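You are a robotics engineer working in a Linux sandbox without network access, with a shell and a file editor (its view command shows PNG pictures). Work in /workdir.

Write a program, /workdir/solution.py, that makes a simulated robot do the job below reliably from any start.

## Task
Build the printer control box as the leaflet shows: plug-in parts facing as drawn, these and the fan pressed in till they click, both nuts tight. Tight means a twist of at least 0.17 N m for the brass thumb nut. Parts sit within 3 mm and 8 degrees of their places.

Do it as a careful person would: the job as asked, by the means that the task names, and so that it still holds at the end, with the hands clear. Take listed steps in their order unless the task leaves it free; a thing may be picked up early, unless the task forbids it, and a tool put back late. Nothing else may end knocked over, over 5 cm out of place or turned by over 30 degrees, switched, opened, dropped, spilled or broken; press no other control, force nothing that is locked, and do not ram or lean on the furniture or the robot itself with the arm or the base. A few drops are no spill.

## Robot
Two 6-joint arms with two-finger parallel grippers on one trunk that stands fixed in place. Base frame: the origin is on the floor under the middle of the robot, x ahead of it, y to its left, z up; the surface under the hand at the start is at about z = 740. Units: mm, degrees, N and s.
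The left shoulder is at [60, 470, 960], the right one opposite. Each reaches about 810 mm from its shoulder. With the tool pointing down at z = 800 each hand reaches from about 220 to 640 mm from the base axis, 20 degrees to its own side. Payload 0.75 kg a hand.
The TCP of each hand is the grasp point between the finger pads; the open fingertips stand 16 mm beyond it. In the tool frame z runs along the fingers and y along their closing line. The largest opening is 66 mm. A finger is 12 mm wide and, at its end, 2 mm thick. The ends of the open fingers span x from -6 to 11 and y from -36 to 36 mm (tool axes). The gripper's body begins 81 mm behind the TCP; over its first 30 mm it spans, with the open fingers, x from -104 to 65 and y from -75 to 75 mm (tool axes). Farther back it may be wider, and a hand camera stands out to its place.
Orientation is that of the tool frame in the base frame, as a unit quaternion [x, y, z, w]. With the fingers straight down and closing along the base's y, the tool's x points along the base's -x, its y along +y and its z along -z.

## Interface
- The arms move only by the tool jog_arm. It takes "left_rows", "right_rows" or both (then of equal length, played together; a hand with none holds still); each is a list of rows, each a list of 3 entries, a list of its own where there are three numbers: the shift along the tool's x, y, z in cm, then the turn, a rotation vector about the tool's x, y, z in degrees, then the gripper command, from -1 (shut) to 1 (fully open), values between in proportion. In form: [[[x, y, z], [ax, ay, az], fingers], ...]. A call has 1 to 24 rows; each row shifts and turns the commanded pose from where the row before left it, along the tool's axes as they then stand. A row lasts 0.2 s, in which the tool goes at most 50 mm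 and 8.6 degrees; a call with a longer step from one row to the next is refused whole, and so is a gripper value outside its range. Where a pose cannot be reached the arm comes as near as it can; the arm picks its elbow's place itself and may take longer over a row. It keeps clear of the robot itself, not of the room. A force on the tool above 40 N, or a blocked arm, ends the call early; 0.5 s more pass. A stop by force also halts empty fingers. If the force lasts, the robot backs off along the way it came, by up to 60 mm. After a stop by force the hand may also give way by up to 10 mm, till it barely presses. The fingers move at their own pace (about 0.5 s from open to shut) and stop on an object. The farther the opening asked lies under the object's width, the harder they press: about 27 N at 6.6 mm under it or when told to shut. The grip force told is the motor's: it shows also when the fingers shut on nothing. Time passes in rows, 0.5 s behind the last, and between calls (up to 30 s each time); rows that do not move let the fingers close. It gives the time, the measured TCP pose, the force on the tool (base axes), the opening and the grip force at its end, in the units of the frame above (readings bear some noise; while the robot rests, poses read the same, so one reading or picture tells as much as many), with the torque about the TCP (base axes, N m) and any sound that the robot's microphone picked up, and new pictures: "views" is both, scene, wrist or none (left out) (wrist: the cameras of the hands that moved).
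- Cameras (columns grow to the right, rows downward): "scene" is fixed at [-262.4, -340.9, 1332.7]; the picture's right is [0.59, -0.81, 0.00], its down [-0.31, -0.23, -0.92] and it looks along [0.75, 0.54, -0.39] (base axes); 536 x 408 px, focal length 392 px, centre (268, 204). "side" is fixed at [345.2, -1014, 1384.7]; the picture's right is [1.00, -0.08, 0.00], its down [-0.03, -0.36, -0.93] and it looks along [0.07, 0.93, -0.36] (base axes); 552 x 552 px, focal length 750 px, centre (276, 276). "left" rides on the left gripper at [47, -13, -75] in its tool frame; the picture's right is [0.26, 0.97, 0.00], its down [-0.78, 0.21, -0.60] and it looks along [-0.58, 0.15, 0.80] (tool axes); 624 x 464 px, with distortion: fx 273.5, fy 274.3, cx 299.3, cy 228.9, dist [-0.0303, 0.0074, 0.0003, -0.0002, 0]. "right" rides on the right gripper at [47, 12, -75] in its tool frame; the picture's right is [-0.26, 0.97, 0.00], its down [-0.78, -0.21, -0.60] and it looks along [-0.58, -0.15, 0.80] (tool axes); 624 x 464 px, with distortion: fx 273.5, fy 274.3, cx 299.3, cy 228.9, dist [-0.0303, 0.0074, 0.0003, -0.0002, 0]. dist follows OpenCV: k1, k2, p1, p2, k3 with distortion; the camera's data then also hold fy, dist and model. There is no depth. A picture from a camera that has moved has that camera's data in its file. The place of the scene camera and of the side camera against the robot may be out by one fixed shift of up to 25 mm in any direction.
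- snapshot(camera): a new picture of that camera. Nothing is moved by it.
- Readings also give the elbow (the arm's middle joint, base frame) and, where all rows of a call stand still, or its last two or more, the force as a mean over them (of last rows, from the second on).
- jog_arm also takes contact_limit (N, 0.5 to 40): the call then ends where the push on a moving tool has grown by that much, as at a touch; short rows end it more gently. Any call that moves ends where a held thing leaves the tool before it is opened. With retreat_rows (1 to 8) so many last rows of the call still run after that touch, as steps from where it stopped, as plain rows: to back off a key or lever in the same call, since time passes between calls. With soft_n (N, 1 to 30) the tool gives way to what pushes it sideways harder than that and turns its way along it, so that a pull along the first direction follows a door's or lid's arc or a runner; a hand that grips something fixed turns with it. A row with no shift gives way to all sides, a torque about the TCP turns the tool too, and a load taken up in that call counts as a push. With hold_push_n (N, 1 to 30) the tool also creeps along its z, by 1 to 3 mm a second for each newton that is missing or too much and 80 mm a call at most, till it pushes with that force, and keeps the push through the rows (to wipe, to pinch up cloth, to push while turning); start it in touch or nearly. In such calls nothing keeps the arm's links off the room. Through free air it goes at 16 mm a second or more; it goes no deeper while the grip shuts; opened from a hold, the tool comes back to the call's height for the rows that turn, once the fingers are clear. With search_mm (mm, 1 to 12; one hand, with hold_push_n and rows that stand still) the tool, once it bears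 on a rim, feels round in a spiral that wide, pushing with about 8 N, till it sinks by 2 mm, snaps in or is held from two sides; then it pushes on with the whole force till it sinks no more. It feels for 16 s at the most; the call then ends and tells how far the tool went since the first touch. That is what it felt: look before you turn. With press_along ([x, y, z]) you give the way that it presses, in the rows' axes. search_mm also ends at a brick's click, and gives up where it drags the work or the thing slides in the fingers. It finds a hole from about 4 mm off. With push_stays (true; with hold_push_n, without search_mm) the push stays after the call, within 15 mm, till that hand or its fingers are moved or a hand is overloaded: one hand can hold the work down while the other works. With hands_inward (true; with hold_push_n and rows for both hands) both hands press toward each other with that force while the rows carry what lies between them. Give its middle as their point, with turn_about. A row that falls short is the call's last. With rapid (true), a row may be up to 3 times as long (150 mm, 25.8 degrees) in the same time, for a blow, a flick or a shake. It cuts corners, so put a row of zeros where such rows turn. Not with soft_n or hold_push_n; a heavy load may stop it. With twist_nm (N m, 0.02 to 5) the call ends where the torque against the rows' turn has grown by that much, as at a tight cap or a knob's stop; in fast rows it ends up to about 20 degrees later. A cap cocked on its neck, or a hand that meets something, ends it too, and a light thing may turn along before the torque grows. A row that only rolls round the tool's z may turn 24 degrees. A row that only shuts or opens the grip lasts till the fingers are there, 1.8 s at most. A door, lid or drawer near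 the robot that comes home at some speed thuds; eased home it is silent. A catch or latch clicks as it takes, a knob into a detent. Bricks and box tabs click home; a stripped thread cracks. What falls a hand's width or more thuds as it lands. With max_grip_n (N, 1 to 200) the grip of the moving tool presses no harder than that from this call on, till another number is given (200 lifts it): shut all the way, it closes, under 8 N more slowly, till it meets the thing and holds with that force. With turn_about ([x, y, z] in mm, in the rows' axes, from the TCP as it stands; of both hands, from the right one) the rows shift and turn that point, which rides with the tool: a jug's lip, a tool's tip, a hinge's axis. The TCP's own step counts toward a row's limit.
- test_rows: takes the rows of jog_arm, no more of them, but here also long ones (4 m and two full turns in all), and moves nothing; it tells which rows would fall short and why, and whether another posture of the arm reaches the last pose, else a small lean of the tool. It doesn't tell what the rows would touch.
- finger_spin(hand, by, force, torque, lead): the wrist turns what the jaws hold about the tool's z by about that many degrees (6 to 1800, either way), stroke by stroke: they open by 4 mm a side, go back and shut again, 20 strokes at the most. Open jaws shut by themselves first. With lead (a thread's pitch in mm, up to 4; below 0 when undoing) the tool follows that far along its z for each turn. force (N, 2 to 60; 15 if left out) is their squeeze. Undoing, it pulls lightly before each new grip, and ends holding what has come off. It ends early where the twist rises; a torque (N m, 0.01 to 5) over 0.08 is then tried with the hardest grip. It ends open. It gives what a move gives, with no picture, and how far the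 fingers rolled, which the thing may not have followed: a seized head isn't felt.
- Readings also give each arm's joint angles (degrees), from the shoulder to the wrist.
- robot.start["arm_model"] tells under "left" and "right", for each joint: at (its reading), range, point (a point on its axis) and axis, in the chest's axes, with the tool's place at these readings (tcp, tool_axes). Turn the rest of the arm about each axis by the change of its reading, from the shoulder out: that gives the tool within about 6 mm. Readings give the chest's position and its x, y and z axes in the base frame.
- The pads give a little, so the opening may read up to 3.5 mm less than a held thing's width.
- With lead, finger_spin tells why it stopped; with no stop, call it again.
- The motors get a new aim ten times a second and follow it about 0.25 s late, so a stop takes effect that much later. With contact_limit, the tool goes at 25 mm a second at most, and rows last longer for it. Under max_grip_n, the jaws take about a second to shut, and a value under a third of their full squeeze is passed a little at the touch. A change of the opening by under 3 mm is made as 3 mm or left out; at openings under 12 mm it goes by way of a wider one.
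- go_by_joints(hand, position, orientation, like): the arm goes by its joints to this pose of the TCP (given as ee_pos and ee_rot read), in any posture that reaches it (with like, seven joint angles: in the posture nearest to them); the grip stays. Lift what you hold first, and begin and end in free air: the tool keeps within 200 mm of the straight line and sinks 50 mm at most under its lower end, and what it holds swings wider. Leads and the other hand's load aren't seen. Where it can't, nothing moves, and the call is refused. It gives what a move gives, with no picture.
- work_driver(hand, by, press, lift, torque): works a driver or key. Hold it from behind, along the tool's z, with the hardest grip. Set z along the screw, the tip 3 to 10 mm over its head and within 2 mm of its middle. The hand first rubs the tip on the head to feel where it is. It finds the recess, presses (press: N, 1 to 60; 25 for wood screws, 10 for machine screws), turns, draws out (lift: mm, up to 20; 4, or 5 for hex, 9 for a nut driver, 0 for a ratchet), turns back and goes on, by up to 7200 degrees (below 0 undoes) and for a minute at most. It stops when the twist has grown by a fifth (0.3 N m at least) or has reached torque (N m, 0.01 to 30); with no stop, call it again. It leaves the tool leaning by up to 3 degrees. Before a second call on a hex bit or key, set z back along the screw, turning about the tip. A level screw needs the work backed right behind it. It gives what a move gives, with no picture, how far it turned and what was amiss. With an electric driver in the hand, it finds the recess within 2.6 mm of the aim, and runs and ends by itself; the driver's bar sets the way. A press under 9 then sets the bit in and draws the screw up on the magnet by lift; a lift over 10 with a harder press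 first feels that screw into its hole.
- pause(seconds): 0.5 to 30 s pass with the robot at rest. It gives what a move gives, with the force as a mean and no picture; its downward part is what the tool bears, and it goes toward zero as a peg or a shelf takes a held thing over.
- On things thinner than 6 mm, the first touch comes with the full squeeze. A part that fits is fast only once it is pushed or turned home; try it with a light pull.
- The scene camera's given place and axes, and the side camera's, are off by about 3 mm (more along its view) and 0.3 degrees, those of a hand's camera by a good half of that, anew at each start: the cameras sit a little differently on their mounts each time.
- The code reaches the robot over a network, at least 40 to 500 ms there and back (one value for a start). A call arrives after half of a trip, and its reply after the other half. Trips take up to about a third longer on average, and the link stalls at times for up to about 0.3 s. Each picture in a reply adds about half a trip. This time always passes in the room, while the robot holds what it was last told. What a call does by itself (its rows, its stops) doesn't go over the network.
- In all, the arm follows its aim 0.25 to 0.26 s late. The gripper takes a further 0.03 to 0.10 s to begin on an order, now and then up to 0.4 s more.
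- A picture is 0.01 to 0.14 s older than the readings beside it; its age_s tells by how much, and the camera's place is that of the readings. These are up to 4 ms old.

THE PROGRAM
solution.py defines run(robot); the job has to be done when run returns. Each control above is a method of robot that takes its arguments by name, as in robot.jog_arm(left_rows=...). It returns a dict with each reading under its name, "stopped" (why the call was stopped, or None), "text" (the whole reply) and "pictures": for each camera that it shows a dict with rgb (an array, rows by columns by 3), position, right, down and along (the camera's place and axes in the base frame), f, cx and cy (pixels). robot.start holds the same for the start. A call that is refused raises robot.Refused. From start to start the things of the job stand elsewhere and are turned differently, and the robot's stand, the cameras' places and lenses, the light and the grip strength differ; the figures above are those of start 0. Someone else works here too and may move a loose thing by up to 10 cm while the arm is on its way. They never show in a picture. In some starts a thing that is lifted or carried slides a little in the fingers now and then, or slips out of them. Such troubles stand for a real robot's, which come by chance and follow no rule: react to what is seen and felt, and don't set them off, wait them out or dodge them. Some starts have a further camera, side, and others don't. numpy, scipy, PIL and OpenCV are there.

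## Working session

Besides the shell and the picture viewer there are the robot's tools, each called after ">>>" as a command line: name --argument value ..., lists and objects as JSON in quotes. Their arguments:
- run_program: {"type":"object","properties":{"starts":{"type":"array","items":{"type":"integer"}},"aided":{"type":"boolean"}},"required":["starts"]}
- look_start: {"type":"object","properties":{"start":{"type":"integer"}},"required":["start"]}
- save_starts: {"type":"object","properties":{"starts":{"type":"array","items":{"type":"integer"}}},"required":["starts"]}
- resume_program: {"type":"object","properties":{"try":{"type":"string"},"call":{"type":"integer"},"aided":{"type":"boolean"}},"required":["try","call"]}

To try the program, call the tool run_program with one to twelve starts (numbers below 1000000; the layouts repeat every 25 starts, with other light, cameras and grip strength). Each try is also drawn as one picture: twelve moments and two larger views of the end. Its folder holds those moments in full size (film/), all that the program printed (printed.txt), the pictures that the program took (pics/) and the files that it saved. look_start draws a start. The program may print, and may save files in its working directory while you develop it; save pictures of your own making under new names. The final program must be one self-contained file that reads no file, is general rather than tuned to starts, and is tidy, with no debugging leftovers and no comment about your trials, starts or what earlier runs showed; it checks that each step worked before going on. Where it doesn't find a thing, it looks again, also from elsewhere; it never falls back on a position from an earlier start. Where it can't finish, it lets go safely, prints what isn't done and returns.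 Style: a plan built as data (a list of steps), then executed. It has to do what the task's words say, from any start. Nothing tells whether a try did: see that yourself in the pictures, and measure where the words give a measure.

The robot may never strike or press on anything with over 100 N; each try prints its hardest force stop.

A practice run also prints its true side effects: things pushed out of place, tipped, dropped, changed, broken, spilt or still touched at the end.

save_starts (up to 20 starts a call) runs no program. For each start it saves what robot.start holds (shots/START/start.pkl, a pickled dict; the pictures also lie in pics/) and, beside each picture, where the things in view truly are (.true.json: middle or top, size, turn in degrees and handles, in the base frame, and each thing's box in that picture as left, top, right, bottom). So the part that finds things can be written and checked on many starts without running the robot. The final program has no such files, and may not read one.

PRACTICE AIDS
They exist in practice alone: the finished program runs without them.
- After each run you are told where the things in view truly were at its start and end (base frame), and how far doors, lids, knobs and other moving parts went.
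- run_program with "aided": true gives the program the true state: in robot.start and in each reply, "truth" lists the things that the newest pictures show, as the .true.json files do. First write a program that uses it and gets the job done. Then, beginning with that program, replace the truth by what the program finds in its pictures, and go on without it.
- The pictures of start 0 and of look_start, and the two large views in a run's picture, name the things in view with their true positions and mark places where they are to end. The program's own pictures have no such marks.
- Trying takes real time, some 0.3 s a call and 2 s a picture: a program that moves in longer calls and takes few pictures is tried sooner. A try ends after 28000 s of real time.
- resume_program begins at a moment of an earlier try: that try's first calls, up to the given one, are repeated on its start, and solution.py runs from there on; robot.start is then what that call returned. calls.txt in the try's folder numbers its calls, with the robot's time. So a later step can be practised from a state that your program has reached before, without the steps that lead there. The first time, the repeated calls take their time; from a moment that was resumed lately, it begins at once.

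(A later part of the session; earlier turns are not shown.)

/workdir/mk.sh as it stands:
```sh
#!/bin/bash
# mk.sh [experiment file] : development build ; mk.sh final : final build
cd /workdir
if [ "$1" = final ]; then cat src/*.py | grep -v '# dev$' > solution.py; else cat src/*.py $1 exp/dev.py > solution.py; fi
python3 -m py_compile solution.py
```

```bash
cd /workdir; cat exp/dev.py; cat sm.py
```

```text
# ---- development wrapper
import pickle,time,traceback
np.set_printoptions(suppress=True,linewidth=200,precision=1)
LOG=None
def log(*a):
    s=' '.join(f'{v:.2f}' if isinstance(v,(float,np.floating)) else ' '.join(str(v).split()).replace('[ ','[') for v in a)
    print(f'#{Recorder.n}',s,file=LOG,flush=True)
def brief(T): return f'{T[:3,3]} r{rotvec(T)}'
class Recorder:
    n=0; truth=None
    def __init__(s,robot):
        s.robot=robot; s.start=robot.start; s.Refused=robot.Refused; s.f=open('calls.pkl','wb'); s.keep('start',{},robot.start)
    def keep(s,name,k,r):
        r=dict(r); r['pictures']={c:{a:b for a,b in p.items() if a!='rgb'} for c,p in (r.get('pictures') or {}).items()}
        if r.get('truth'): Recorder.truth=r['truth']
        if r.get('stopped'): log('!! STOPPED',r['stopped'])
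        pickle.dump((name,k,r,{a.name:(np.array(a.command),np.array(a.offsets)) for a in ARMS}),s.f); s.f.flush()
        ex=[l for l in r['text'].split('\n') if not l.startswith(('left_','right_','time','chest')) and 'joints allow' not in l and 'stops so far' not in l and 'picture' not in l and 'head pan' not in l and l not in('','taken')]
        if ex and name!='start': log('!!',ex)
    def __getattr__(s,name):
        def call(**k):
            if Recorder.n>CFG.get('cap',3000): raise KeyboardInterrupt('call cap')
            try: r=getattr(s.robot,name)(**k)
            except s.Refused as e: log('REFUSED',name,e); raise
            Recorder.n+=1; s.keep(name,k,r); return r
        return call
ARMS=[]
_init=Arm.__init__
def _i(s,*a): _init(s,*a); ARMS.append(s)
Arm.__init__=_i
_run=run
def run(robot):
    global LOG
    LOG=open('log.txt','w'); t=time.time(); rec=Recorder(robot); CFG.update(eval(open('/workdir/cfg.txt').read()))
    if robot.start['time']>0:
        src=CFG['from']; first=pickle.load(open(f'/workdir/runs/{src[0]}/start.pkl','rb')); rec.start={**first,**robot.pause(seconds=.5),'pictures':first['pictures']}; Recorder.n+=1; rec.keep('pause',{},rec.start)
    else: CFG['from']=None
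    pickle.dump(rec.start,open('start.pkl','wb'))
    try: _run(rec)
    except BaseException: log(traceback.format_exc()[-900:]); print('CRASH')
    save('end',False)
    log('real',time.time()-t,'cpu',time.process_time())
STATE=[]
KINDN={'motor driver':'driver','radio module':'radio','red blade fuse':'red fuse','blue blade fuse':'blue fuse','green terminal plug':'green plug','orange terminal plug':'orange plug','brass thumb nut':'nut','case fan':'fan','main board':'main board','control case':'case','case hood':'hood','module board':'module board','hood board':'hood board'}
def save(tag,shots=True):
    f=STATE[0]; T=f.bench.things
    d=dict(n=Recorder.n,things=[{k:v for k,v in vars(t).items() if k!='shape'} for t in T],obst=[o.shape.solids[0][1] for o in f.bench.obstacles],front=f.bench.front,
      hands=[dict(offsets=h.offsets,command=h.command,jaws=h.jaws,mount=h.camera.mount,gain=h.camera.gain,reading=h.reading,held=T.index(h.held) if h.held in T else None,grip=h.grip) for h in f.hands],
      shots=[(f.hands.index(s.hand),cv2.imencode('.png',s.image)[1],s.reading,s.opening) for s in f.shots] if shots else [],extra=STATE[1:])
    pickle.dump(d,open(f'state_{tag}.pkl','wb'))
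def restore(f,path):
    d=pickle.load(open(path,'rb')); b=f.bench; b.front=d['front']; b.obstacles=[obstacle(c) for c in d['obst']]; b.things=[]
    for t in d['things']: b.things.append(Thing(t['kind'],t['T'])); vars(b.things[-1]).update(t)
    for h,e in zip(f.hands,d['hands']):
        h.offsets,h.command,h.jaws,h.camera.mount,h.camera.gain,h.grip=[e[k] for k in('offsets','command','jaws','mount','gain','grip')]; h.held=None if e['held'] is None else b.things[e['held']]
    f.shots=[Shot(f.hands[k],cv2.imdecode(im,1),q,o) for k,im,q,o in d['shots']]
    return d
def report(bench):
    log('front',bench.front,[h.offsets for h in ARMS])
    for t in bench.things: log(t.kind,t.middle,'yaw',round(heading(t.T[:3,0])),'tilt',round(angle(t.T[:3,2],UP)),'up',t.T[2,:3])
CFG={}
def skip(b,number):
    src=CFG['from']; STEP[0]=number
    if not STATE:
        STATE.extend([b.finder,{}])
        if src:
            d=restore(b.finder,f'/workdir/runs/{src[0]}/state_{src[1]}.pkl'); b.bench.one('case').seat=pose()
            if d['extra']: vars(b).update(d['extra'][0])
            if CFG.get('resync'):
                for h in b.hands: h.command,h.jaws=h.reading,h.opening; h.relax()
            if CFG.get('pre'): exec(CFG['pre'],{**globals(),'b':b})
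        if CFG.get('exec'): exec(open('/workdir/'+CFG['exec']).read(),{**globals(),'b':b})
    if CFG.get('exec'): return True
    STATE[1]={k:v for k,v in vars(b).items() if k in('case_home','work_place')}
    if src and number<src[2] or number in CFG.get('skip',()): return True
    if number<=CFG.get('last',99)+1: save(number,number<=1); log('== STEP',number,PLAN[number].words)
    return number>CFG.get('last',99)
LAST={}
_shoot=Hand.shoot
LASTHAND=[None]
def wrap(d): return (d+180)%360-180
def _s(h): LASTHAND[0]=h; LAST[h.name]=_shoot(h); return LAST[h.name]
Hand.shoot=_s
def dump(tag,hand,thing,fit):
    s=LAST[hand.name]; v=hand.chain.forward(s.reading+hand.offsets)
    with open('fits.pkl','ab') as f: pickle.dump(dict(n=Recorder.n,tag=tag,hand=hand.name,kind=thing.kind,T=fit.T,tool=v,mount=hand.camera.mount,gain=hand.camera.gain,opening=s.opening,edges=fit.edges,png=cv2.imencode('.jpg',s.image,[1,98,cv2.IMWRITE_JPEG_SAMPLING_FACTOR,cv2.IMWRITE_JPEG_SAMPLING_FACTOR_444])[1]),f)

def true_gap(thing,seat,case):
    L=Recorder.truth or []; C=[t for t in L if t['name']==('main board' if seat[2,3]<14 and thing.kind in SMALL else 'control case')] or [t for t in L if t['name']=='case hood']; M=[t for t in L if KINDN.get(t['name'])==thing.kind]
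    if not C or not M: return None
    T=shift(*C[0]['centre'][:2],740)@turn(z=C[0]['yaw'])@seat; m=carry(T,thing.shape.middle); t=min(M,key=lambda t:norm(t['centre']-m))
    return f"{t['centre']-m} yaw{wrap(t['yaw']-heading(T[:3,0])):.0f} tilt{t['tilt']} case{[int(v) for v in C[0]['centre'][:2]]}{C[0]['yaw']:.0f}"

_enter=Builder.enter
DROPS={}
def _e(b,hand,seat,went_in):
    if CFG.get('drops'):
        if not DROPS:
            rng=DROPS['rng']=np.random.default_rng(int(abs(sum(b.robot.start['left_ee_pos']))*10)); DROPS['at']=set(rng.choice(CFG['drops'][1],CFG['drops'][0],replace=False).tolist())
        if STEP[0] in DROPS['at']:
            DROPS['at'].remove(STEP[0]); off=DROPS['rng'].uniform(7,25)*turn(z=DROPS['rng'].uniform(0,360))[:2,0]
            hand.move(shift(*off,LEAD_IN.get(hand.held.kind,6)+22)@b.case.T@seat@inverse(hand.grip)); log('TROUBLE INJECTED',off); hand.set_jaws(hand.opening+12); hand.step(shift(z=12)@hand.tool); hand.set_jaws(0)
    return _enter(b,hand,seat,went_in)
Builder.enter=_e
STEP=[0]
import sys,glob,re
# sm.py [-a] RUN... : per-step summary (only steps with trouble unless -a)
ALL='-a' in sys.argv
for run in [a for a in sys.argv[1:] if a!='-a']:
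  for d in sorted(glob.glob(f'/workdir/runs/{run}'),key=lambda d:int(d.split('start')[-1])):
    print('\n##',d.split('/')[-1],end=''); cur=[]; head=''
    def flush():
        s=' '.join(cur)
        if ALL or re.search('[A-Z]{3}|thud|crack',s) or s.count(' e')>2: print('\n'+head,s,end='')
    for l in open(d+'/log.txt'):
        w=l.split()
        if len(w)<2: continue
        n=w[0]
        if w[1]=='==': flush(); head=f'{n} s{w[3]} '+w[6]; cur=[]
        elif w[1]=='way': cur.append('w'+str(l.count("('")))
        elif w[1]=='entered': cur.append('e%.1f'%float(re.search(r'(\S+) true',l)[1]))
        elif w[1]=='rose': cur.append('r'+w[2][:-1])
        elif w[1:3]==['pressed','home']: cur.append('ph'+w[3][0].lower())
        elif 'in hand SLID' in l: cur.append('SLID')
        elif w[1]=='TROUBLE': cur.append(f'{n}TRB:'+' '.join(w[2:]).replace('the ','')+';')
        elif 'heard' in l: cur.append(re.search("heard: ([^']*)",l)[1]+('' if 'snap' in l else n))
        elif 'STOPPED' in l and 'torque grew' not in l: cur.append(n+'STOP:'+('force' if 'force' in l else l.split(':',1)[-1][:40].strip()))
        elif 'REFUSED' in l: cur+=['REF']*('REF' not in cur)
        elif 'Error' in l: cur.append('ERR'+l[-150:])
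        elif w[1]=='real': last=f' [{n} {float(w[2])/60:.0f}min]'; flush(); cur=[]; head=''; print(last,end='')
    if cur: flush()
print()
```

```bash
cd /workdir; echo "{'cap':3800,'drops':(2,[2,3,7,8,10,12,13,17])}" > cfg.txt; ./mk.sh && rm -rf /tmp/src_035 && cp -r src /tmp/src_035
```

```text
(no output)
```

>>> run_program --starts '[1,3,5,8,11,13,16,18,20,21]' --aided true

```text
start 1: the program ran to its end; ended at 2644 s after 1986 calls; force stops 0; side effects: none; picture: runs/035_start1/film.png
truly, at the start (base frame, mm): main board middle [548.0, 258.0, 766.0], turned -95.0 degrees; case hood middle [528.0, -155.0, 769.0], turned -85.0 degrees; motor driver middle [507.0, 378.0, 756.0], turned -113.0 degrees; motor driver middle [369.0, 386.0, 751.0], turned -178.0 degrees; motor driver middle [385.0, 327.0, 756.0], turned -135.0 degrees; motor driver middle [364.0, 218.0, 750.0], turned -163.0 degrees; red blade fuse middle [462.0, 246.0, 751.0], turned -147.0 degrees; green terminal plug middle [423.0, -99.0, 758.0], turned -89.0 degrees; orange terminal plug middle [480.0, -283.0, 754.0], turned 79.0 degrees; radio module middle [417.0, 213.0, 762.0], turned -90.0 degrees; case fan middle [425.0, -197.0, 758.0], turned -89.0 degrees; brass thumb nut middle [425.0, -252.0, 755.0], turned -89.0 degrees; brass thumb nut middle [527.0, -280.0, 755.0], turned 3.0 degrees; module board middle [478.0, 315.0, 748.0], turned -90.0 degrees; control case middle [508.0, 60.0, 769.0], turned -90.0 degrees; hood board middle [491.0, -193.0, 747.0], turned -89.0 degrees
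truly, at the end (base frame, mm): main board middle [504.0, 55.0, 763.0], turned -91.0 degrees; case hood middle [505.0, 55.0, 778.0], turned -91.0 degrees; case fan middle [505.0, 55.0, 799.0], turned -91.0 degrees; brass thumb nut middle [506.0, 138.0, 796.0], turned 78.0 degrees; brass thumb nut middle [503.0, -28.0, 796.0], turned -51.0 degrees; module board middle [480.0, 312.0, 748.0], turned -89.0 degrees; hood board middle [491.0, -193.0, 747.0], turned -89.0 degrees
Trying again to plug the driver into socket X, as the driver slipped out of the fingers.
Trying again to plug the driver into socket E, as the driver did not click.
Trying again to plug the driver into socket E, as the driver did not click.
Trying again to plug the radio into socket RADIO, as the radio slipped out of the fingers.
Trying again to plug the radio into socket RADIO, as the radio was not gripped.
Trying again to plug the radio into socket RADIO, as the radio was not where it had been.
Trying again to plug the radio into socket RADIO, as the radio was not gripped.
Trying again to plug the radio into socket RADIO, as the radio was not gripped.
The control box is built.

start 3: the program ran to its end; ended at 3506 s after 2118 calls; force stops 1, the hardest at 41 N; side effects: none; picture: runs/035_start3/film.png
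truly, at the start (base frame, mm): main board middle [574.0, 355.0, 767.0], turned 91.0 degrees; case hood middle [564.0, -195.0, 769.0], turned -90.0 degrees; motor driver middle [413.0, 379.0, 750.0], turned 158.0 degrees; motor driver middle [496.0, 360.0, 756.0], turned 167.0 degrees; motor driver middle [497.0, 181.0, 751.0], turned 161.0 degrees; motor driver middle [581.0, 252.0, 756.0], turned -21.0 degrees; red blade fuse middle [516.0, 257.0, 751.0], turned -48.0 degrees; blue blade fuse middle [484.0, 396.0, 751.0], turned 172.0 degrees; green terminal plug middle [430.0, -74.0, 754.0], turned 15.0 degrees; orange terminal plug middle [484.0, -144.0, 754.0], turned 150.0 degrees; radio module middle [467.0, 213.0, 762.0], turned -90.0 degrees; case fan middle [418.0, -291.0, 755.0], turned 94.0 degrees; brass thumb nut middle [596.0, -61.0, 749.0], turned -87.0 degrees; brass thumb nut middle [429.0, -141.0, 755.0], turned -142.0 degrees; hood board middle [528.0, -195.0, 747.0], turned -90.0 degrees; module board middle [528.0, 315.0, 748.0], turned -90.0 degrees
truly, at the end (base frame, mm): main board middle [556.0, 58.0, 763.0], turned -91.0 degrees; case hood middle [557.0, 58.0, 778.0], turned -91.0 degrees; motor driver middle [588.0, 44.0, 765.0], turned -91.0 degrees; motor driver middle [588.0, 72.0, 765.0], turned -91.0 degrees; motor driver middle [587.0, 16.0, 765.0], turned -91.0 degrees; motor driver middle [589.0, 100.0, 765.0], turned -91.0 degrees; red blade fuse middle [525.0, 107.0, 764.0], turned 89.0 degrees; blue blade fuse middle [524.0, 83.0, 764.0], turned 89.0 degrees; green terminal plug middle [522.0, 51.0, 765.0], turned -91.0 degrees; orange terminal plug middle [521.0, 17.0, 765.0], turned -91.0 degrees; radio module middle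 [556.0, 103.0, 769.0], turned -91.0 degrees; case fan middle [557.0, 58.0, 799.0], turned -1.0 degrees; brass thumb nut middle [555.0, -25.0, 796.0], turned 169.0 degrees; brass thumb nut middle [557.0, 141.0, 796.0], turned -70.0 degrees; module board middle [527.0, 315.0, 748.0], turned -90.0 degrees; hood board middle [525.0, -195.0, 747.0], turned -90.0 degrees
Trying again to plug the driver into socket X, as the driver was not where it had been.
Trying again to plug the red fuse into socket 10A, as the red fuse did not click.
Trying again to plug the red fuse into socket 10A, as the red fuse was caught in the box.
Trying again to plug the red fuse into socket 10A, as the red fuse did not click.
Trying again to plug the red fuse into socket 10A, as no hand reaches into the box there.
Trying again to plug the red fuse into socket 10A, as the red fuse did not click.
Trying again to put the hood on, as the hood slipped out of the fingers.
Trying again to put the hood on, as the hood slipped out of the fingers.
Trying again to set a nut on the left stud, as the nut slipped out of the fingers.
The control box is built.

start 5: the program ran to its end; ended at 2537 s after 1819 calls; force stops 0; side effects: none; picture: runs/035_start5/film.png
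truly, at the start (base frame, mm): main board middle [598.0, 312.0, 767.0], turned -84.0 degrees; case hood middle [564.0, -195.0, 769.0], turned -90.0 degrees; motor driver middle [413.0, 317.0, 749.0], turned -121.0 degrees; motor driver middle [558.0, 418.0, 756.0], turned -44.0 degrees; motor driver middle [422.0, 177.0, 748.0], turned -89.0 degrees; motor driver middle [430.0, 419.0, 756.0], turned 37.0 degrees; red blade fuse middle [502.0, 411.0, 751.0], turned -62.0 degrees; blue blade fuse middle [449.0, 292.0, 751.0], turned 15.0 degrees; green terminal plug middle [432.0, -94.0, 754.0], turned 147.0 degrees; orange terminal plug middle [475.0, -71.0, 754.0], turned 91.0 degrees; radio module middle [467.0, 213.0, 762.0], turned -90.0 degrees; case fan middle [422.0, -155.0, 756.0], turned -97.0 degrees; brass thumb nut middle [421.0, -237.0, 751.0], turned -81.0 degrees; brass thumb nut middle [462.0, -299.0, 755.0], turned -90.0 degrees; module board middle [528.0, 315.0, 748.0], turned -90.0 degrees; control case middle [558.0, 60.0, 769.0], turned -90.0 degrees
truly, at the end (base frame, mm): main board middle [556.0, 57.0, 763.0], turned -91.0 degrees; case hood middle [557.0, 57.0, 778.0], turned -91.0 degrees; motor driver middle [588.0, 14.0, 765.0], turned -91.0 degrees; motor driver middle [588.0, 42.0, 765.0], turned -92.0 degrees; motor driver middle [589.0, 70.0, 765.0], turned -91.0 degrees; green terminal plug middle [522.0, 49.0, 765.0], turned -91.0 degrees; case fan middle [557.0, 57.0, 799.0], turned 179.0 degrees; brass thumb nut middle [555.0, -27.0, 796.0], turned -81.0 degrees; brass thumb nut middle [557.0, 139.0, 796.0], turned -99.0 degrees; module board middle [529.0, 315.0, 748.0], turned -90.0 degrees; hood board middle [528.0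, -195.0, 747.0], turned -90.0 degrees
Trying again to plug the radio into socket RADIO, as the radio slipped out of the fingers.
Trying again to plug the radio into socket RADIO, as the radio was not where it had been.
Trying again to put the hood on, as the hood slipped out of the fingers.
The control box is built.

start 8: the program ran to its end; ended at 2633 s after 1942 calls; force stops 0; side effects: none; picture: runs/035_start8/film.png
truly, at the start (base frame, mm): main board middle [539.0, 322.0, 767.0], turned -95.0 degrees; case hood middle [537.0, -198.0, 769.0], turned -91.0 degrees; motor driver middle [407.0, 355.0, 756.0], turned 60.0 degrees; motor driver middle [456.0, 335.0, 756.0], turned -5.0 degrees; motor driver middle [453.0, 182.0, 748.0], turned 55.0 degrees; motor driver middle [409.0, 406.0, 756.0], turned -113.0 degrees; red blade fuse middle [475.0, 403.0, 751.0], turned -30.0 degrees; blue blade fuse middle [397.0, 313.0, 751.0], turned 175.0 degrees; green terminal plug middle [451.0, -128.0, 754.0], turned -58.0 degrees; orange terminal plug middle [446.0, -295.0, 754.0], turned 43.0 degrees; radio module middle [431.0, 229.0, 762.0], turned -95.0 degrees; case fan middle [408.0, -204.0, 758.0], turned 2.0 degrees; brass thumb nut middle [408.0, -263.0, 755.0], turned 57.0 degrees; brass thumb nut middle [372.0, -135.0, 747.0], turned -151.0 degrees; module board middle [499.0, 326.0, 748.0], turned -95.0 degrees; control case middle [508.0, 60.0, 769.0], turned -90.0 degrees
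truly, at the end (base frame, mm): main board middle [507.0, 58.0, 763.0], turned -91.0 degrees; case hood middle [507.0, 58.0, 778.0], turned -91.0 degrees; motor driver middle [538.0, 43.0, 765.0], turned -92.0 degrees; motor driver middle [540.0, 99.0, 765.0], turned -91.0 degrees; green terminal plug middle [472.0, 50.0, 765.0], turned -90.0 degrees; orange terminal plug middle [472.0, 17.0, 765.0], turned -91.0 degrees; case fan middle [507.0, 58.0, 799.0], turned -1.0 degrees; brass thumb nut middle [505.0, -26.0, 796.0], turned -42.0 degrees; brass thumb nut middle [509.0, 140.0, 796.0], turned -9.0 degrees; module board middle [500.0, 326.0, 748.0], turned -95.0 degrees; hood board middle [500.0, -198.0, 747.0], turned -91.0 degrees
Trying again to lay the main board on its pins, as the main board slipped out of the fingers.
Trying again to plug the driver into socket X, as the driver slipped out of the fingers.
Trying again to plug the driver into socket X, as the driver was caught in the box.
The control box is built.

start 11: the program ran to its end; ended at 2664 s after 2029 calls; force stops 0; side effects: none; picture: runs/035_start11/film.png
truly, at the start (base frame, mm): main board middle [570.0, 319.0, 767.0], turned -89.0 degrees; case hood middle [589.0, -260.0, 769.0], turned 114.0 degrees; motor driver middle [468.0, 416.0, 758.0], turned -89.0 degrees; motor driver middle [421.0, 343.0, 752.0], turned 168.0 degrees; motor driver middle [429.0, 299.0, 756.0], turned 63.0 degrees; motor driver middle [484.0, 260.0, 756.0], turned 58.0 degrees; red blade fuse middle [442.0, 264.0, 751.0], turned 14.0 degrees; blue blade fuse middle [556.0, 417.0, 751.0], turned -37.0 degrees; green terminal plug middle [423.0, -273.0, 750.0], turned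 157.0 degrees; orange terminal plug middle [442.0, -72.0, 750.0], turned -14.0 degrees; radio module middle [471.0, 215.0, 762.0], turned -89.0 degrees; case fan middle [455.0, -207.0, 758.0], turned -80.0 degrees; brass thumb nut middle [464.0, -261.0, 755.0], turned -80.0 degrees; brass thumb nut middle [491.0, -92.0, 755.0], turned 180.0 degrees; module board middle [530.0, 318.0, 748.0], turned -89.0 degrees; hood board middle [519.0, -193.0, 747.0], turned -80.0 degrees
truly, at the end (base frame, mm): main board middle [559.0, 58.0, 763.0], turned -91.0 degrees; case hood middle [559.0, 57.0, 778.0], turned -91.0 degrees; green terminal plug middle [525.0, 50.0, 765.0], turned -91.0 degrees; case fan middle [559.0, 57.0, 799.0], turned -1.0 degrees; brass thumb nut middle [558.0, -25.0, 796.0], turned 167.0 degrees; brass thumb nut middle [560.0, 141.0, 796.0], turned 155.0 degrees; module board middle [530.0, 318.0, 748.0], turned -89.0 degrees; hood board middle [517.0, -191.0, 747.0], turned -79.0 degrees
Trying again to plug the driver into socket X, as the driver slipped out of the fingers.
Trying again to plug the radio into socket RADIO, as the radio slipped out of the fingers.
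Trying again to plug the blue fuse into socket 15A, as the blue fuse was not where it had been.
The control box is built.

start 13: the program ran to its end; ended at 3088 s after 2096 calls; force stops 0; side effects: none; picture: runs/035_start13/film.png
truly, at the start (base frame, mm): main board middle [634.0, 380.0, 767.0], turned 12.0 degrees; case hood middle [645.0, -229.0, 767.0], turned -121.0 degrees; motor driver middle [480.0, 425.0, 756.0], turned 33.0 degrees; motor driver middle [566.0, 264.0, 756.0], turned -32.0 degrees; motor driver middle [585.0, 472.0, 756.0], turned -148.0 degrees; motor driver middle [518.0, 365.0, 758.0], turned -90.0 degrees; red blade fuse middle [563.0, 224.0, 743.0], turned -57.0 degrees; blue blade fuse middle [468.0, 281.0, 746.0], turned -180.0 degrees; green terminal plug middle [592.0, -81.0, 754.0], turned -174.0 degrees; orange terminal plug middle [482.0, -43.0, 754.0], turned 171.0 degrees; radio module middle [517.0, 263.0, 762.0], turned -90.0 degrees; case fan middle [513.0, -143.0, 758.0], turned -92.0 degrees; brass thumb nut middle [511.0, -198.0, 755.0], turned -92.0 degrees; brass thumb nut middle [510.0, -244.0, 755.0], turned -92.0 degrees; hood board middle [579.0, -142.0, 747.0], turned -92.0 degrees
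truly, at the end (base frame, mm): main board middle [605.0, 106.0, 763.0], turned -91.0 degrees; case hood middle [606.0, 106.0, 778.0], turned 89.0 degrees; green terminal plug middle [571.0, 99.0, 765.0], turned -92.0 degrees; radio module middle [606.0, 151.0, 768.0], turned -91.0 degrees; case fan middle [606.0, 106.0, 799.0], turned 89.0 degrees; brass thumb nut middle [604.0, 23.0, 796.0], turned 125.0 degrees; brass thumb nut middle [607.0, 189.0, 796.0], turned 109.0 degrees; module board middle [578.0, 365.0, 748.0], turned -90.0 degrees
Trying again to draw the case within reach, as the left hand met something on its way.
Trying again to plug the driver into socket X, as the driver slipped out of the fingers.
Trying again to plug the red fuse into socket 10A, as the red fuse slipped out of the fingers.
Trying again to set a nut on the left stud, as the nut was not where it had been.
Trying again to set a nut on the right stud, as the nut was not where it had been.
The control box is built.

start 16: the program ran to its end; ended at 2731 s after 2214 calls; force stops 0; side effects: none; picture: runs/035_start16/film.png
truly, at the start (base frame, mm): main board middle [568.0, 408.0, 763.0], turned -130.0 degrees; case hood middle [576.0, -231.0, 769.0], turned -97.0 degrees; motor driver middle [548.0, 249.0, 756.0], turned 81.0 degrees; motor driver middle [432.0, 318.0, 756.0], turned 170.0 degrees; motor driver middle [496.0, 166.0, 750.0], turned -88.0 degrees; motor driver middle [420.0, 203.0, 756.0], turned 48.0 degrees; red blade fuse middle [506.0, 292.0, 751.0], turned 49.0 degrees; blue blade fuse middle [484.0, 235.0, 751.0], turned 114.0 degrees; green terminal plug middle [538.0, -84.0, 746.0], turned -107.0 degrees; orange terminal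 plug middle [486.0, -274.0, 754.0], turned 161.0 degrees; radio module middle [458.0, 211.0, 762.0], turned -86.0 degrees; case fan middle [475.0, -220.0, 758.0], turned -97.0 degrees; brass thumb nut middle [445.0, -123.0, 750.0], turned 8.0 degrees; brass thumb nut middle [419.0, -290.0, 752.0], turned -93.0 degrees; control case middle [558.0, 60.0, 769.0], turned -90.0 degrees; hood board middle [541.0, -226.0, 747.0], turned -97.0 degrees
truly, at the end (base frame, mm): main board middle [556.0, 59.0, 763.0], turned -91.0 degrees; case hood middle [555.0, 58.0, 778.0], turned -91.0 degrees; motor driver middle [587.0, 44.0, 765.0], turned -90.0 degrees; motor driver middle [587.0, 16.0, 765.0], turned -92.0 degrees; motor driver middle [588.0, 100.0, 765.0], turned -91.0 degrees; motor driver middle [588.0, 72.0, 765.0], turned -91.0 degrees; red blade fuse middle [524.0, 107.0, 764.0], turned 88.0 degrees; blue blade fuse middle [524.0, 83.0, 764.0], turned 89.0 degrees; green terminal plug middle [522.0, 51.0, 765.0], turned -91.0 degrees; orange terminal plug middle [521.0, 17.0, 766.0], turned -91.0 degrees; case fan middle [555.0, 58.0, 799.0], turned 89.0 degrees; brass thumb nut middle [556.0, 141.0, 796.0], turned 7.0 degrees; brass thumb nut middle [554.0, -25.0, 796.0], turned -175.0 degrees; module board middle [518.0, 317.0, 748.0], turned -86.0 degrees; hood board middle [541.0, -226.0, 747.0], turned -97.0 degrees
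Trying again to plug the driver into socket X, as the driver slipped out of the fingers.
Trying again to plug the radio into socket RADIO, as the radio was not where it had been.
Trying again to put the hood on, as the hood was not found again.
Trying again to put the hood on, as the hood was not found again.
Trying again to put the hood on, as the hood was not found again.
The control box is built.

start 18: the program ran to its end; ended at 5521 s after 3212 calls; force stops 0; side effects: cb power on the floor; picture: runs/035_start18/film.png
truly, at the start (base frame, mm): main board middle [580.0, 296.0, 767.0], turned -19.0 degrees; case hood middle [586.0, -162.0, 769.0], turned 121.0 degrees; motor driver middle [423.0, 427.0, 751.0], turned 92.0 degrees; motor driver middle [544.0, 394.0, 756.0], turned -151.0 degrees; motor driver middle [427.0, 194.0, 756.0], turned 123.0 degrees; motor driver middle [545.0, 196.0, 756.0], turned 152.0 degrees; red blade fuse middle [435.0, 287.0, 751.0], turned 17.0 degrees; blue blade fuse middle [513.0, 186.0, 751.0], turned -32.0 degrees; green terminal plug middle [462.0, -100.0, 758.0], turned -90.0 degrees; orange terminal plug middle [406.0, -85.0, 746.0], turned 160.0 degrees; radio module middle [463.0, 198.0, 762.0], turned -92.0 degrees; case fan middle [417.0, -199.0, 755.0], turned 4.0 degrees; brass thumb nut middle [441.0, -274.0, 755.0], turned -53.0 degrees; brass thumb nut middle [419.0, -140.0, 749.0], turned -129.0 degrees; module board middle [527.0, 298.0, 748.0], turned -92.0 degrees; control case middle [558.0, 60.0, 769.0], turned -90.0 degrees
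truly, at the end (base frame, mm): main board middle [401.0, 59.0, 763.0], turned -89.0 degrees; case hood middle [586.0, -162.0, 769.0], turned 121.0 degrees; motor driver middle [433.0, 46.0, 765.0], turned -89.0 degrees; motor driver middle [434.0, 18.0, 765.0], turned -88.0 degrees; motor driver middle [432.0, 102.0, 765.0], turned -89.0 degrees; motor driver middle [432.0, 74.0, 765.0], turned -89.0 degrees; red blade fuse middle [368.0, 106.0, 764.0], turned 91.0 degrees; blue blade fuse middle [368.0, 83.0, 765.0], turned 92.0 degrees; green terminal plug middle [-44.0, 594.0, 10.0], turned -31.0 degrees; orange terminal plug middle [406.0, -85.0, 746.0], turned 160.0 degrees; radio module middle [399.0, 104.0, 769.0], turned -89.0 degrees; case fan middle [417.0, -199.0, 755.0], turned 4.0 degrees; brass thumb nut middle [531.0, -259.0, 755.0], turned -51.0 degrees; brass thumb nut middle [419.0, -140.0, 749.0], turned -129.0 degrees; module board middle [528.0, 298.0, 748.0], turned -92.0 degrees; hood board middle [528.0, -195.0, 747.0], turned -90.0 degrees
Trying again to plug the driver into socket E, as the driver did not click.
Trying again to plug the radio into socket RADIO, as the radio slipped out of the fingers.
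Trying again to plug the radio into socket RADIO, as the radio was not where it had been.
Trying again to plug the radio into socket RADIO, as the radio was not where it had been.
Trying again to plug the radio into socket RADIO, as the radio was not gripped.
Trying again to plug the radio into socket RADIO, as the radio was not where it had been.
Trying again to plug the radio into socket RADIO, as the radio was not where it had been.
Trying again to plug the radio into socket RADIO, as the radio was not where it had been.
Trying again to plug the radio into socket RADIO, as the radio was not gripped.
Trying again to plug the green plug into socket POWER, as the green plug slipped out of the fingers.
Trying again to plug the green plug into socket POWER, as no green plug was found.
Trying again to plug the green plug into socket POWER, as no green plug was found.
Trying again to plug the green plug into socket POWER, as no green plug was found.
Trying again to plug the green plug into socket POWER, as no green plug was found.
Trying again to plug the green plug into socket POWER, as no green plug was found.
Trying again to plug the green plug into socket POWER, as no green plug was found.
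Trying again to plug the green plug into socket POWER, as no green plug was found.
Trying again to plug the green plug into socket POWER, as no green plug was found.
Trying again to plug the green plug into socket POWER, as no green plug was found.
Trying again to plug the green plug into socket POWER, as no green plug was found.
Stopped, as no green plug was found. Not done: plug the green plug into socket POWER; plug the orange plug into socket HEAT; put the hood on; set a nut on the left stud; screw the left nut tight; set a nut on the right stud; screw the right nut tight; press the fan into the hood; slide the box back to its place.

start 20: the program ran to its end; ended at 2557 s after 1785 calls; force stops 0; side effects: none; picture: runs/035_start20/film.png
truly, at the start (base frame, mm): main board middle [593.0, 256.0, 766.0], turned -60.0 degrees; case hood middle [582.0, -201.0, 769.0], turned -102.0 degrees; motor driver middle [495.0, 412.0, 756.0], turned -21.0 degrees; motor driver middle [586.0, 393.0, 756.0], turned 100.0 degrees; motor driver middle [406.0, 316.0, 750.0], turned 154.0 degrees; motor driver middle [536.0, 378.0, 756.0], turned 35.0 degrees; red blade fuse middle [419.0, 234.0, 747.0], turned 176.0 degrees; blue blade fuse middle [394.0, 392.0, 743.0], turned 161.0 degrees; green terminal plug middle [472.0, -115.0, 754.0], turned 41.0 degrees; orange terminal plug middle [415.0, -256.0, 750.0], turned 177.0 degrees; radio module middle [467.0, 213.0, 762.0], turned -90.0 degrees; case fan middle [457.0, -214.0, 758.0], turned -53.0 degrees; brass thumb nut middle [426.0, -64.0, 747.0], turned 65.0 degrees; brass thumb nut middle [461.0, -282.0, 755.0], turned -102.0 degrees; hood board middle [547.0, -194.0, 747.0], turned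 -102.0 degrees; control case middle [558.0, 60.0, 769.0], turned -90.0 degrees
truly, at the end (base frame, mm): main board middle [556.0, 55.0, 763.0], turned -91.0 degrees; case hood middle [556.0, 55.0, 778.0], turned -91.0 degrees; case fan middle [556.0, 55.0, 799.0], turned -91.0 degrees; brass thumb nut middle [557.0, 138.0, 796.0], turned -72.0 degrees; brass thumb nut middle [555.0, -28.0, 796.0], turned 34.0 degrees; module board middle [528.0, 316.0, 748.0], turned -90.0 degrees; hood board middle [547.0, -193.0, 747.0], turned -102.0 degrees
Trying again to lay the main board on its pins, as the main board slipped out of the fingers.
Trying again to plug the driver into socket Y, as the driver was not where it had been.
Trying again to plug the red fuse into socket 10A, as the red fuse was not where it had been.
Trying again to put the hood on, as the hood slipped out of the fingers.
The control box is built.

start 21: the program ran to its end; ended at 3325 s after 2404 calls; force stops 0; side effects: none; picture: runs/035_start21/film.png
truly, at the start (base frame, mm): main board middle [592.0, 457.0, 763.0], turned 125.0 degrees; case hood middle [595.0, -67.0, 768.0], turned 175.0 degrees; motor driver middle [541.0, 232.0, 752.0], turned -106.0 degrees; motor driver middle [450.0, 314.0, 756.0], turned -72.0 degrees; motor driver middle [431.0, 455.0, 756.0], turned -167.0 degrees; motor driver middle [413.0, 276.0, 750.0], turned -128.0 degrees; red blade fuse middle [595.0, 274.0, 751.0], turned 98.0 degrees; blue blade fuse middle [487.0, 378.0, 751.0], turned 42.0 degrees; green terminal plug middle [510.0, -188.0, 754.0], turned -47.0 degrees; orange terminal plug middle [520.0, -228.0, 754.0], turned -64.0 degrees; radio module middle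 [467.0, 263.0, 762.0], turned -90.0 degrees; case fan middle [580.0, -187.0, 758.0], turned 74.0 degrees; brass thumb nut middle [419.0, -186.0, 749.0], turned 144.0 degrees; brass thumb nut middle [414.0, -42.0, 752.0], turned -85.0 degrees; module board middle [528.0, 365.0, 748.0], turned -90.0 degrees; control case middle [558.0, 110.0, 769.0], turned -90.0 degrees
truly, at the end (base frame, mm): main board middle [556.0, 105.0, 763.0], turned -91.0 degrees; case hood middle [556.0, 105.0, 778.0], turned -91.0 degrees; green terminal plug middle [522.0, 98.0, 765.0], turned -91.0 degrees; case fan middle [556.0, 105.0, 799.0], turned 0.0 degrees; brass thumb nut middle [555.0, 23.0, 796.0], turned -146.0 degrees; brass thumb nut middle [556.0, 189.0, 796.0], turned -173.0 degrees; module board middle [526.0, 366.0, 748.0], turned -90.0 degrees
Trying again to plug the radio into socket RADIO, as the radio slipped out of the fingers.
Trying again to plug the radio into socket RADIO, as the radio was not gripped.
Trying again to plug the red fuse into socket 10A, as the red fuse slipped out of the fingers.
Trying again to plug the red fuse into socket 10A, as no red fuse was found.
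Trying again to plug the red fuse into socket 10A, as no red fuse was found.
Trying again to plug the red fuse into socket 10A, as no red fuse was found.
Trying again to set a nut on the left stud, as the nut was not where it had been.
Trying again to set a nut on the right stud, as the nut was not where it had been.
The control box is built.
```

```bash
cd /workdir; python3 sm.py '035_*' | cut -c1-900
```

```text
## 035_start1
#259 s3 driver w2 w1 #315TRB:INJECTED [-7. 11.1]; #337TRB:driver slipped out of fingers; w1 r-0.1 r0.0 e4.5 snap
#551 s6 driver w3 w2 w1 e4.4 phf #712TRB:driver did not click; phf #759TRB:driver did not click; snap pht
#793 s7 radio w1 #811TRB:INJECTED [-6.3 -5.2]; SLID #841TRB:radio slipped out of fingers; w1 #878TRB:radio was not gripped; w1 #998TRB:radio was not where it had been; w1 #1043TRB:radio was not gripped; w1 #1086TRB:radio was not gripped; w1 r-0.1 r-0.0 w2 w1 e2.9 snap [#1986 59min]
## 035_start3
#260 s3 driver w2 #281TRB:driver was not where it had been; w3 w2 w1 e-1.4 r-0.1 r-0.2 e3.5 snap
#795 s8 red w2 w1 e1.4 phf #917TRB:red fuse did not click; w1 r4.2 #964TRB:red fuse was caught in box; phf #1011TRB:red fuse did not click; #1018TRB:no hand reaches into box there; #1047STOP:force phf #1069TRB:red fuse did not click; snap pht
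#1181 s10 green w2 w1 SLID e1.0 r3.3 snap
#1397 s12 hood w1 #1416TRB:INJECTED [9.7 7.3]; #1430TRB:hood slipped out of fingers; w1 #1472TRB:hood slipped out of fingers; w1 e14.4
#1537 s13 nut w2 w1 #1593TRB:INJECTED [7.2 -4.5]; #1615TRB:nut slipped out of fingers; w3 SLID w2 w1 e4.7 [#2118 73min]
## 035_start5
#633 s7 radio w1 #650TRB:INJECTED [-12.5 -9. ]; #690TRB:radio slipped out of fingers; w2 #721TRB:radio was not where it had been; w1 r-0.3 r-0.3 e0.1 snap
#1211 s12 hood w1 #1232TRB:INJECTED [-22. 9.7]; SLID #1253TRB:hood slipped out of fingers; w1 e5.9 e2.9 e5.2 SLID e2.7 e2.7 e13.9 [#1819 56min]
## 035_start8
#202 s2 main w1 #223TRB:INJECTED [-10.7 11.1]; #236TRB:main board slipped out of fingers; w1 e7.2
#289 s3 driver w2 w1 #347TRB:INJECTED [-21.3 -7. ]; #369TRB:driver slipped out of fingers; w1 r1.3 r1.5 #423TRB:driver was caught in box; w3 r0.1 r0.1 w2 w1 e-2.3 r0.1 r0.0 e2.2 snap
#646 s5 driver w2 w1 e-2.0 r-0.0 r0.2 e-0.2 r0.2 r0.0 e-1.9 r-0.1 r-0.0 e-1.2 r0.1 r0.2 e3.8 snap pht [#1942 59min]
## 035_start11
#244 s3 driver w1 #260TRB:INJECTED [8.3 16.9]; SLID #282TRB:driver slipped out of fingers; w3 w2 w1 e4.9 snap
#477 s5 driver w2 SLID w1 e-2.0 r-0.1 r0.1 e3.5 snap
#690 s7 radio w1 #711TRB:INJECTED [18.2 -5.8]; SLID #748TRB:radio slipped out of fingers; w1 r0.0 r-0.1 e0.3 r-0.2 r0.0 e7.5 r0.2 r0.2 e0.3 r-0.1 r0.0 e0.6 r-0.0 r-0.1 SLID e0.4 r-0.3 r-0.4 e2.7 snap
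#1050 s9 blue w2 w1 #1109TRB:blue fuse was not where it had been; w3 w2 w2 w1 e-0.8 r6.1 snap
#1496 s12 hood w1 e2.4 e2.5 e13.9 [#2029 59min]
## 035_start13
#189 s1 case w1 #200TRB:left hand met something on its way; w1 w1 w1
#338 s3 driver w1 #354TRB:INJECTED [3.2 -10. ]; SLID #376TRB:driver slipped out of fingers; w2 w1 e4.3 snap
#820 s8 red w2 w1 #877TRB:INJECTED [-23.6 7.2]; SLID #899TRB:red fuse slipped out of fingers; w1 r-0.1 r-0.2 e2.3 snap
#1371 s13 nut w2 #1394TRB:nut was not where it had been; w2 w1 e4.5
#1624 s15 nut w2 #1647TRB:nut was not where it had been; w2 w1 e4.8 [#2096 65min]
## 035_start16
#397 s3 driver w3 w2 w1 #484TRB:INJECTED [6.9 9.7]; SLID #506TRB:driver slipped out of fingers; w1 r0.0 r-0.0 w2 w1 e3.8 snap
#941 s7 radio w1 #964TRB:radio was not where it had been; w1 e2.3 snap
#1497 s12 hood w1 #1518TRB:INJECTED [-14.2 -13.6]; SLID #1538TRB:hood was not found again; w1 #1568TRB:hood was not found again; w1 #1598TRB:hood was not found again; w1 e14.0
#1655 s13 nut w2 SLID w1 e4.6 [#2214 60min]
## 035_start18
#289 s2 main w1 SLID e7.0
#334 s3 driver w2 w1 e-0.8 r-0.3 r-0.3 e-0.3 r-0.7 r-0.8 e-2.4 r-0.2 r-0.4 e-1.9 r-0.2 r-0.1 e3.7 snap
#687 s6 driver w2 w1 e1.2 r-1.0 r-1.3 e0.5 r-0.3 r-0.6 e4.3 phf #868TRB:driver did not click; snap pht
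#900 s7 radio w1 #922TRB:INJECTED [1.2 -14.2]; SLID #956TRB:radio slipped out of fingers; w1 #991TRB:radio was not where it had been; w1 #1015TRB:radio was not where it had been; w1 #1069TRB:radio was not gripped; w1 #1200TRB:radio was not where it had been; w1 #1230TRB:radio was not where it had been; w2 #1301TRB:radio was not where it had been; w3 #1358TRB:radio was not gripped; w1 r-0.3 r0.0 e0.1 snap
#1659 s10 green w1 #1678TRB:INJECTED [-11.6 15.7]; thud#1680 SLID #1833TRB:green plug slipped out of fingers; #1958TRB:no green plug was found; #2075TRB:no green plug was found; #2197TRB:no green plug was found; #2325TRB:no green plug was found; #2456TRB:no green plug was found; #2581TRB:no green plug was found; #2713TRB:no green plug was found; #2832TRB:no green plug was found; #2956TRB:no green plug was found; #3086TRB:no green plug was found; #3211TRB:no green plug was found; [#3212 100min]
## 035_start20
#222 s2 main w1 #241TRB:INJECTED [9.1 -1.9]; SLID #254TRB:main board slipped out of fingers; w1 e7.7
#382 s4 driver w3 #403TRB:driver was not where it had been; w2 w1 e4.3 snap
#700 s8 red w1 w2 w1 #784TRB:red fuse was not where it had been; w2 w1 e0.8 snap
#1160 s12 hood w1 #1182TRB:INJECTED [-7.9 13.6]; SLID #1199TRB:hood slipped out of fingers; w1 e13.6
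#1703 s17 fan w1 SLID e4.7 snap [#1785 56min]
## 035_start21
#665 s7 radio w1 #685TRB:INJECTED [0.9 -9.9]; SLID #716TRB:radio slipped out of fingers; w1 #760TRB:radio was not gripped; w1 r-0.1 r-0.1 w2 w1 e-0.2 snap
#883 s8 red w3 w2 w1 #972TRB:INJECTED [11.6 -3.1]; SLID #1075TRB:red fuse slipped out of fingers; #1166TRB:no red fuse was found; #1257TRB:no red fuse was found; #1348TRB:no red fuse was found; w1 r-0.4 r-0.0 e0.9 snap
#1846 s13 nut w2 #1868TRB:nut was not where it had been; w2 w1 e4.2
#2068 s15 nut w2 #2091TRB:nut was not where it had been; w2 w1 e4.9 [#2404 68min]
```

```bash
cd /workdir; cat lg.sh; grep -n "STEP 10" runs/035_start18/log.txt; awk '/STEP 10/{f=1} f{print; n++} n>40{exit}' runs/035_start18/log.txt | cut -c1-260
```

```text
#!/bin/bash
# lg.sh RUN from to [exclude regex]
awk -v a=$2 -v b=$3 '{n=substr($1,2)+0} n>=a&&n<=b' /workdir/runs/$1/log.txt | grep -Ev "${4:- sink | reach | pressed }" | sed 's/\[-\?0\. -\?0\. -\?0\. -\?0\. -\?0\. -\?0\. *\]/=/' | cut -c1-${5:-190}
655:#1659 == STEP 10 plug the green plug into socket POWER
#1659 == STEP 10 plug the green plug into socket POWER
#1659 way green plug 2 0.92 [('right', 21, 12, 14, [371, 46, 753], 0)] 14
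#1664 see green plug 0.82 0.85 [0.7 -0.2 -2.7 -1.1 -2.6 -0.9] 2.49
#1667 reach 1 [0.9 -0.3 0.4] [-0.2 0.3] [-0.2 0.3]
#1669 see green plug 0.80 0.86 [-0.1 0.5 -0.8 -0. -0.4 0.6] 2.05
#1671 reach 1 [-0. -0.4 0.7] [-0. -0.3] [-0. 0.3]
#1672 grip 21 19.70
#1677 in hand NEW 0.82 0.93 0.90 [0.2 0. 0.1 -0.1 -0.8 -0.1] 19.70
#1678 TROUBLE INJECTED [-11.6 15.7]
#1680 !! ['heard: thud']
#1685 in hand SLID 0.16 0.50 0.24 [1.7 0.4 -2.1 0.8 -4. 1.4] 0.00
#1704 search green plug [392. 28. 760.6] [('green plug', 0.13, 0.29, -43)]
#1704 halo 0.00 2.97
#1707 search green plug [360. 20. 760.6] [('green plug', 0.22, 0.23, -97)]
#1707 halo 0.00 2.99
#1714 search green plug [368. -8. 760.6] [('green plug', 0.14, 0.14, -137)]
#1714 halo 0.00 2.98
#1721 search green plug [448. 116. 760.6] [('green plug', 0.22, 0.21, -75)]
#1721 halo 0.00 2.93
#1771 search green plug [380. 64. 760.6] [('green plug', 0.23, 0.18, -40)]
#1771 halo 0.00 2.45
#1771 search green plug [388. 28. 760.6] [('green plug', 0.15, 0.48, 112)]
#1771 halo 0.00 -2.23
#1774 search green plug [364. 112. 760.6] [('green plug', 0.22, 0.13, -112)]
#1774 halo 0.00 2.97
#1780 search green plug [416. 112. 760.6] [('green plug', 0.21, 0.17, -82)]
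#1780 halo 0.00 1.22
#1830 search green plug [380. 64. 760.6] [('green plug', 0.25, 0.18, -40)]
#1830 halo 0.00 3.00
#1833 search green plug [356. 20. 760.6] [('green plug', 0.23, 0.32, -18)]
#1833 halo 0.00 2.86
#1833 TROUBLE the green plug slipped out of the fingers
#1844 search green plug [388. 24. 760.6] [('green plug', 0.16, 0.05, -160)]
#1844 halo 0.00 -0.32
#1851 search green plug [368. -4. 760.6] [('green plug', 0.13, 0.07, -129)]
#1851 halo 0.00 2.93
#1902 search green plug [380. 64. 760.6] [('green plug', 0.23, 0.17, -42)]
#1902 halo 0.00 2.26
#1902 search green plug [388. 28. 760.6] [('green plug', 0.19, 0.55, 154)]
#1902 halo 0.00 -2.00
#1905 search green plug [364. 112. 760.6] [('green plug', 0.14, 0.24, -88)]
```

```bash
cd /workdir; ./lg.sh 035_start13 180 260 " sink | pressed " 230 | head -50; echo; ./lg.sh 035_start16 1497 1640 " sink | pressed | reach " 200
```

```text
#182 front orange plug [0. -26.6 -25.6 0. ] 4
#186 nest 0.77 0.50 [0.1 -1.7 0.7 0.1 -2.5 0.9]
#189 front radio [6.6 0. ] 1
#189 == STEP 1 draw the case within reach
#189 way red fuse 87 4.66 [('left', 19, 7, 9, [596, 287, 750], 90)] 62
#193 see red fuse 0.95 0.87 [-1.5 1.4 -0.5 2. -0.2 0.6] 0.37
#195 reach 1 [-0.5 -0.2 -0.3] [-0. 0.2] [-0. -0.2]
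#197 see red fuse 0.92 0.90 [-0.3 0.2 -0.3 -0.2 -0.2 -0.1] 0.40
#200 TROUBLE the left hand met something on its way
#209 way red fuse 87 5.68 [('left', 19, 7, 9, [596, 287, 750], 90)] 52
#213 see red fuse 0.89 0.94 [-1. 0.4 -2. 0.4 -0.3 0.7] 1.91
#216 reach 1 [0.4 -0.3 -0.3] [-0.2 0.7] [-0.2 0.2]
#218 see red fuse 0.85 0.95 [0. 0. -0.8 0.1 0. 0.1] 1.76
#222 reach 4 [0.6 0.6 -0.2] [-0.1 0.7] [-0.1 0.2]
#223 grip 19 17.90
#228 in hand NEW 0.50 0.75 0.94 [-0.8 0.1 0.8 -0. -2.4 0.3] 17.90
#231 in hand  0.71 0.74 0.96  17.90
#232 reach 1 [-0.1 0. 1.4] [-0.6 1. ] [-0.6 0.5]
#244 see red fuse 0.88 0.97 [0.6 -0.2 -3.1 1.8 0.9 0.7] 3.14
#244 way case 0 2.57 [('left', 3, 10, 10, [446, 116, 740], 0)] 16
#248 see case 0.86 0.98 [-1.9 0.2 -0.4 0.1 0.1 0.5] 6.56
#251 reach 1 [0.5 -1. 0.9] [-0.7 0.7] [-0.7 0.3]
#253 see case 0.84 0.97 [-0.4 0.4 -0.1 -0.1 -0.2 0. ] 0.69
#254 reach 1 [-0.4 0.2 -0. ] [-0.8 1. ] [-0.8 0.6]
#255 grip 3 2.80

#1497 released True [-0.4 -0.8 1.9] yaw0 tilt0 case[393, 61]-88
#1497 == STEP 12 put the hood on
#1497 way hood 0 0.74 [('right', 46, 14, 14, [393, 58, 756], 0)] 2
#1500 box main board 0.69 0.92 [0.9 0.5 0.2 -0.1 0.1 0.1]
#1504 see hood 0.85 0.92 [-0.1 0.4 0.3 0. 0. 0. ] 32.80
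#1508 see hood 0.82 0.92 [-0.1 -0.3 -0.1 -0. -0. 0. ] -0.11
#1512 grip 46.60 46.10
#1517 in hand NEW 0.69 0.73 0.89 [-0.2 -0.3 -0.2 0.3 -0.3 0.1] 46.10
#1518 TROUBLE INJECTED [-14.2 -13.6]
#1525 in hand SLID 0.10 0.26 0.46 [5.5 -1.3 -5. 1.9 3.8 -0.7] 0.00
#1538 TROUBLE the hood was not found again
#1546 way hood 0 0.00 [('left', 46, 0, 0, [397, 60, 756], 0)] 2
#1555 see hood 0.15 0.45 [-0.7 0.1 1.5 -0.7 -1. 1.6] 33.61
#1568 TROUBLE the hood was not found again
#1577 way hood 0 0.00 [('left', 46, 0, 0, [398, 59, 756], 0)] 2
#1585 see hood 0.19 0.55 [-1.6 -0.2 -0.5 -0.6 -0.3 0.3] 34.81
#1598 TROUBLE the hood was not found again
#1602 way hood 19 0.15 [('left', 46, 14, 4, [395, 57, 756], 0)] 2
#1610 see hood 0.71 0.96 [-0.3 -0.2 -0.3 0.1 -0.3 -0.1] 58.29
#1614 see hood 0.70 0.96 [0.2 0.4 -0.2 0.1 -0.1 -0. ] 58.78
#1618 grip 46.60 46.10
#1623 in hand NEW 0.53 0.61 0.95 [-0.4 0.1 -0.3 -0.1 -0. 0.1] 46.10
#1626 in hand  0.69 0.70 0.94 [-0. -0. -0. 0. 0.1 -0. ] 46.10
#1629 in hand  0.71 0.72 0.94 [0. 0. -0. -0. 0.1 -0. ] 46.10
#1632 feeler [0. 0.]
```

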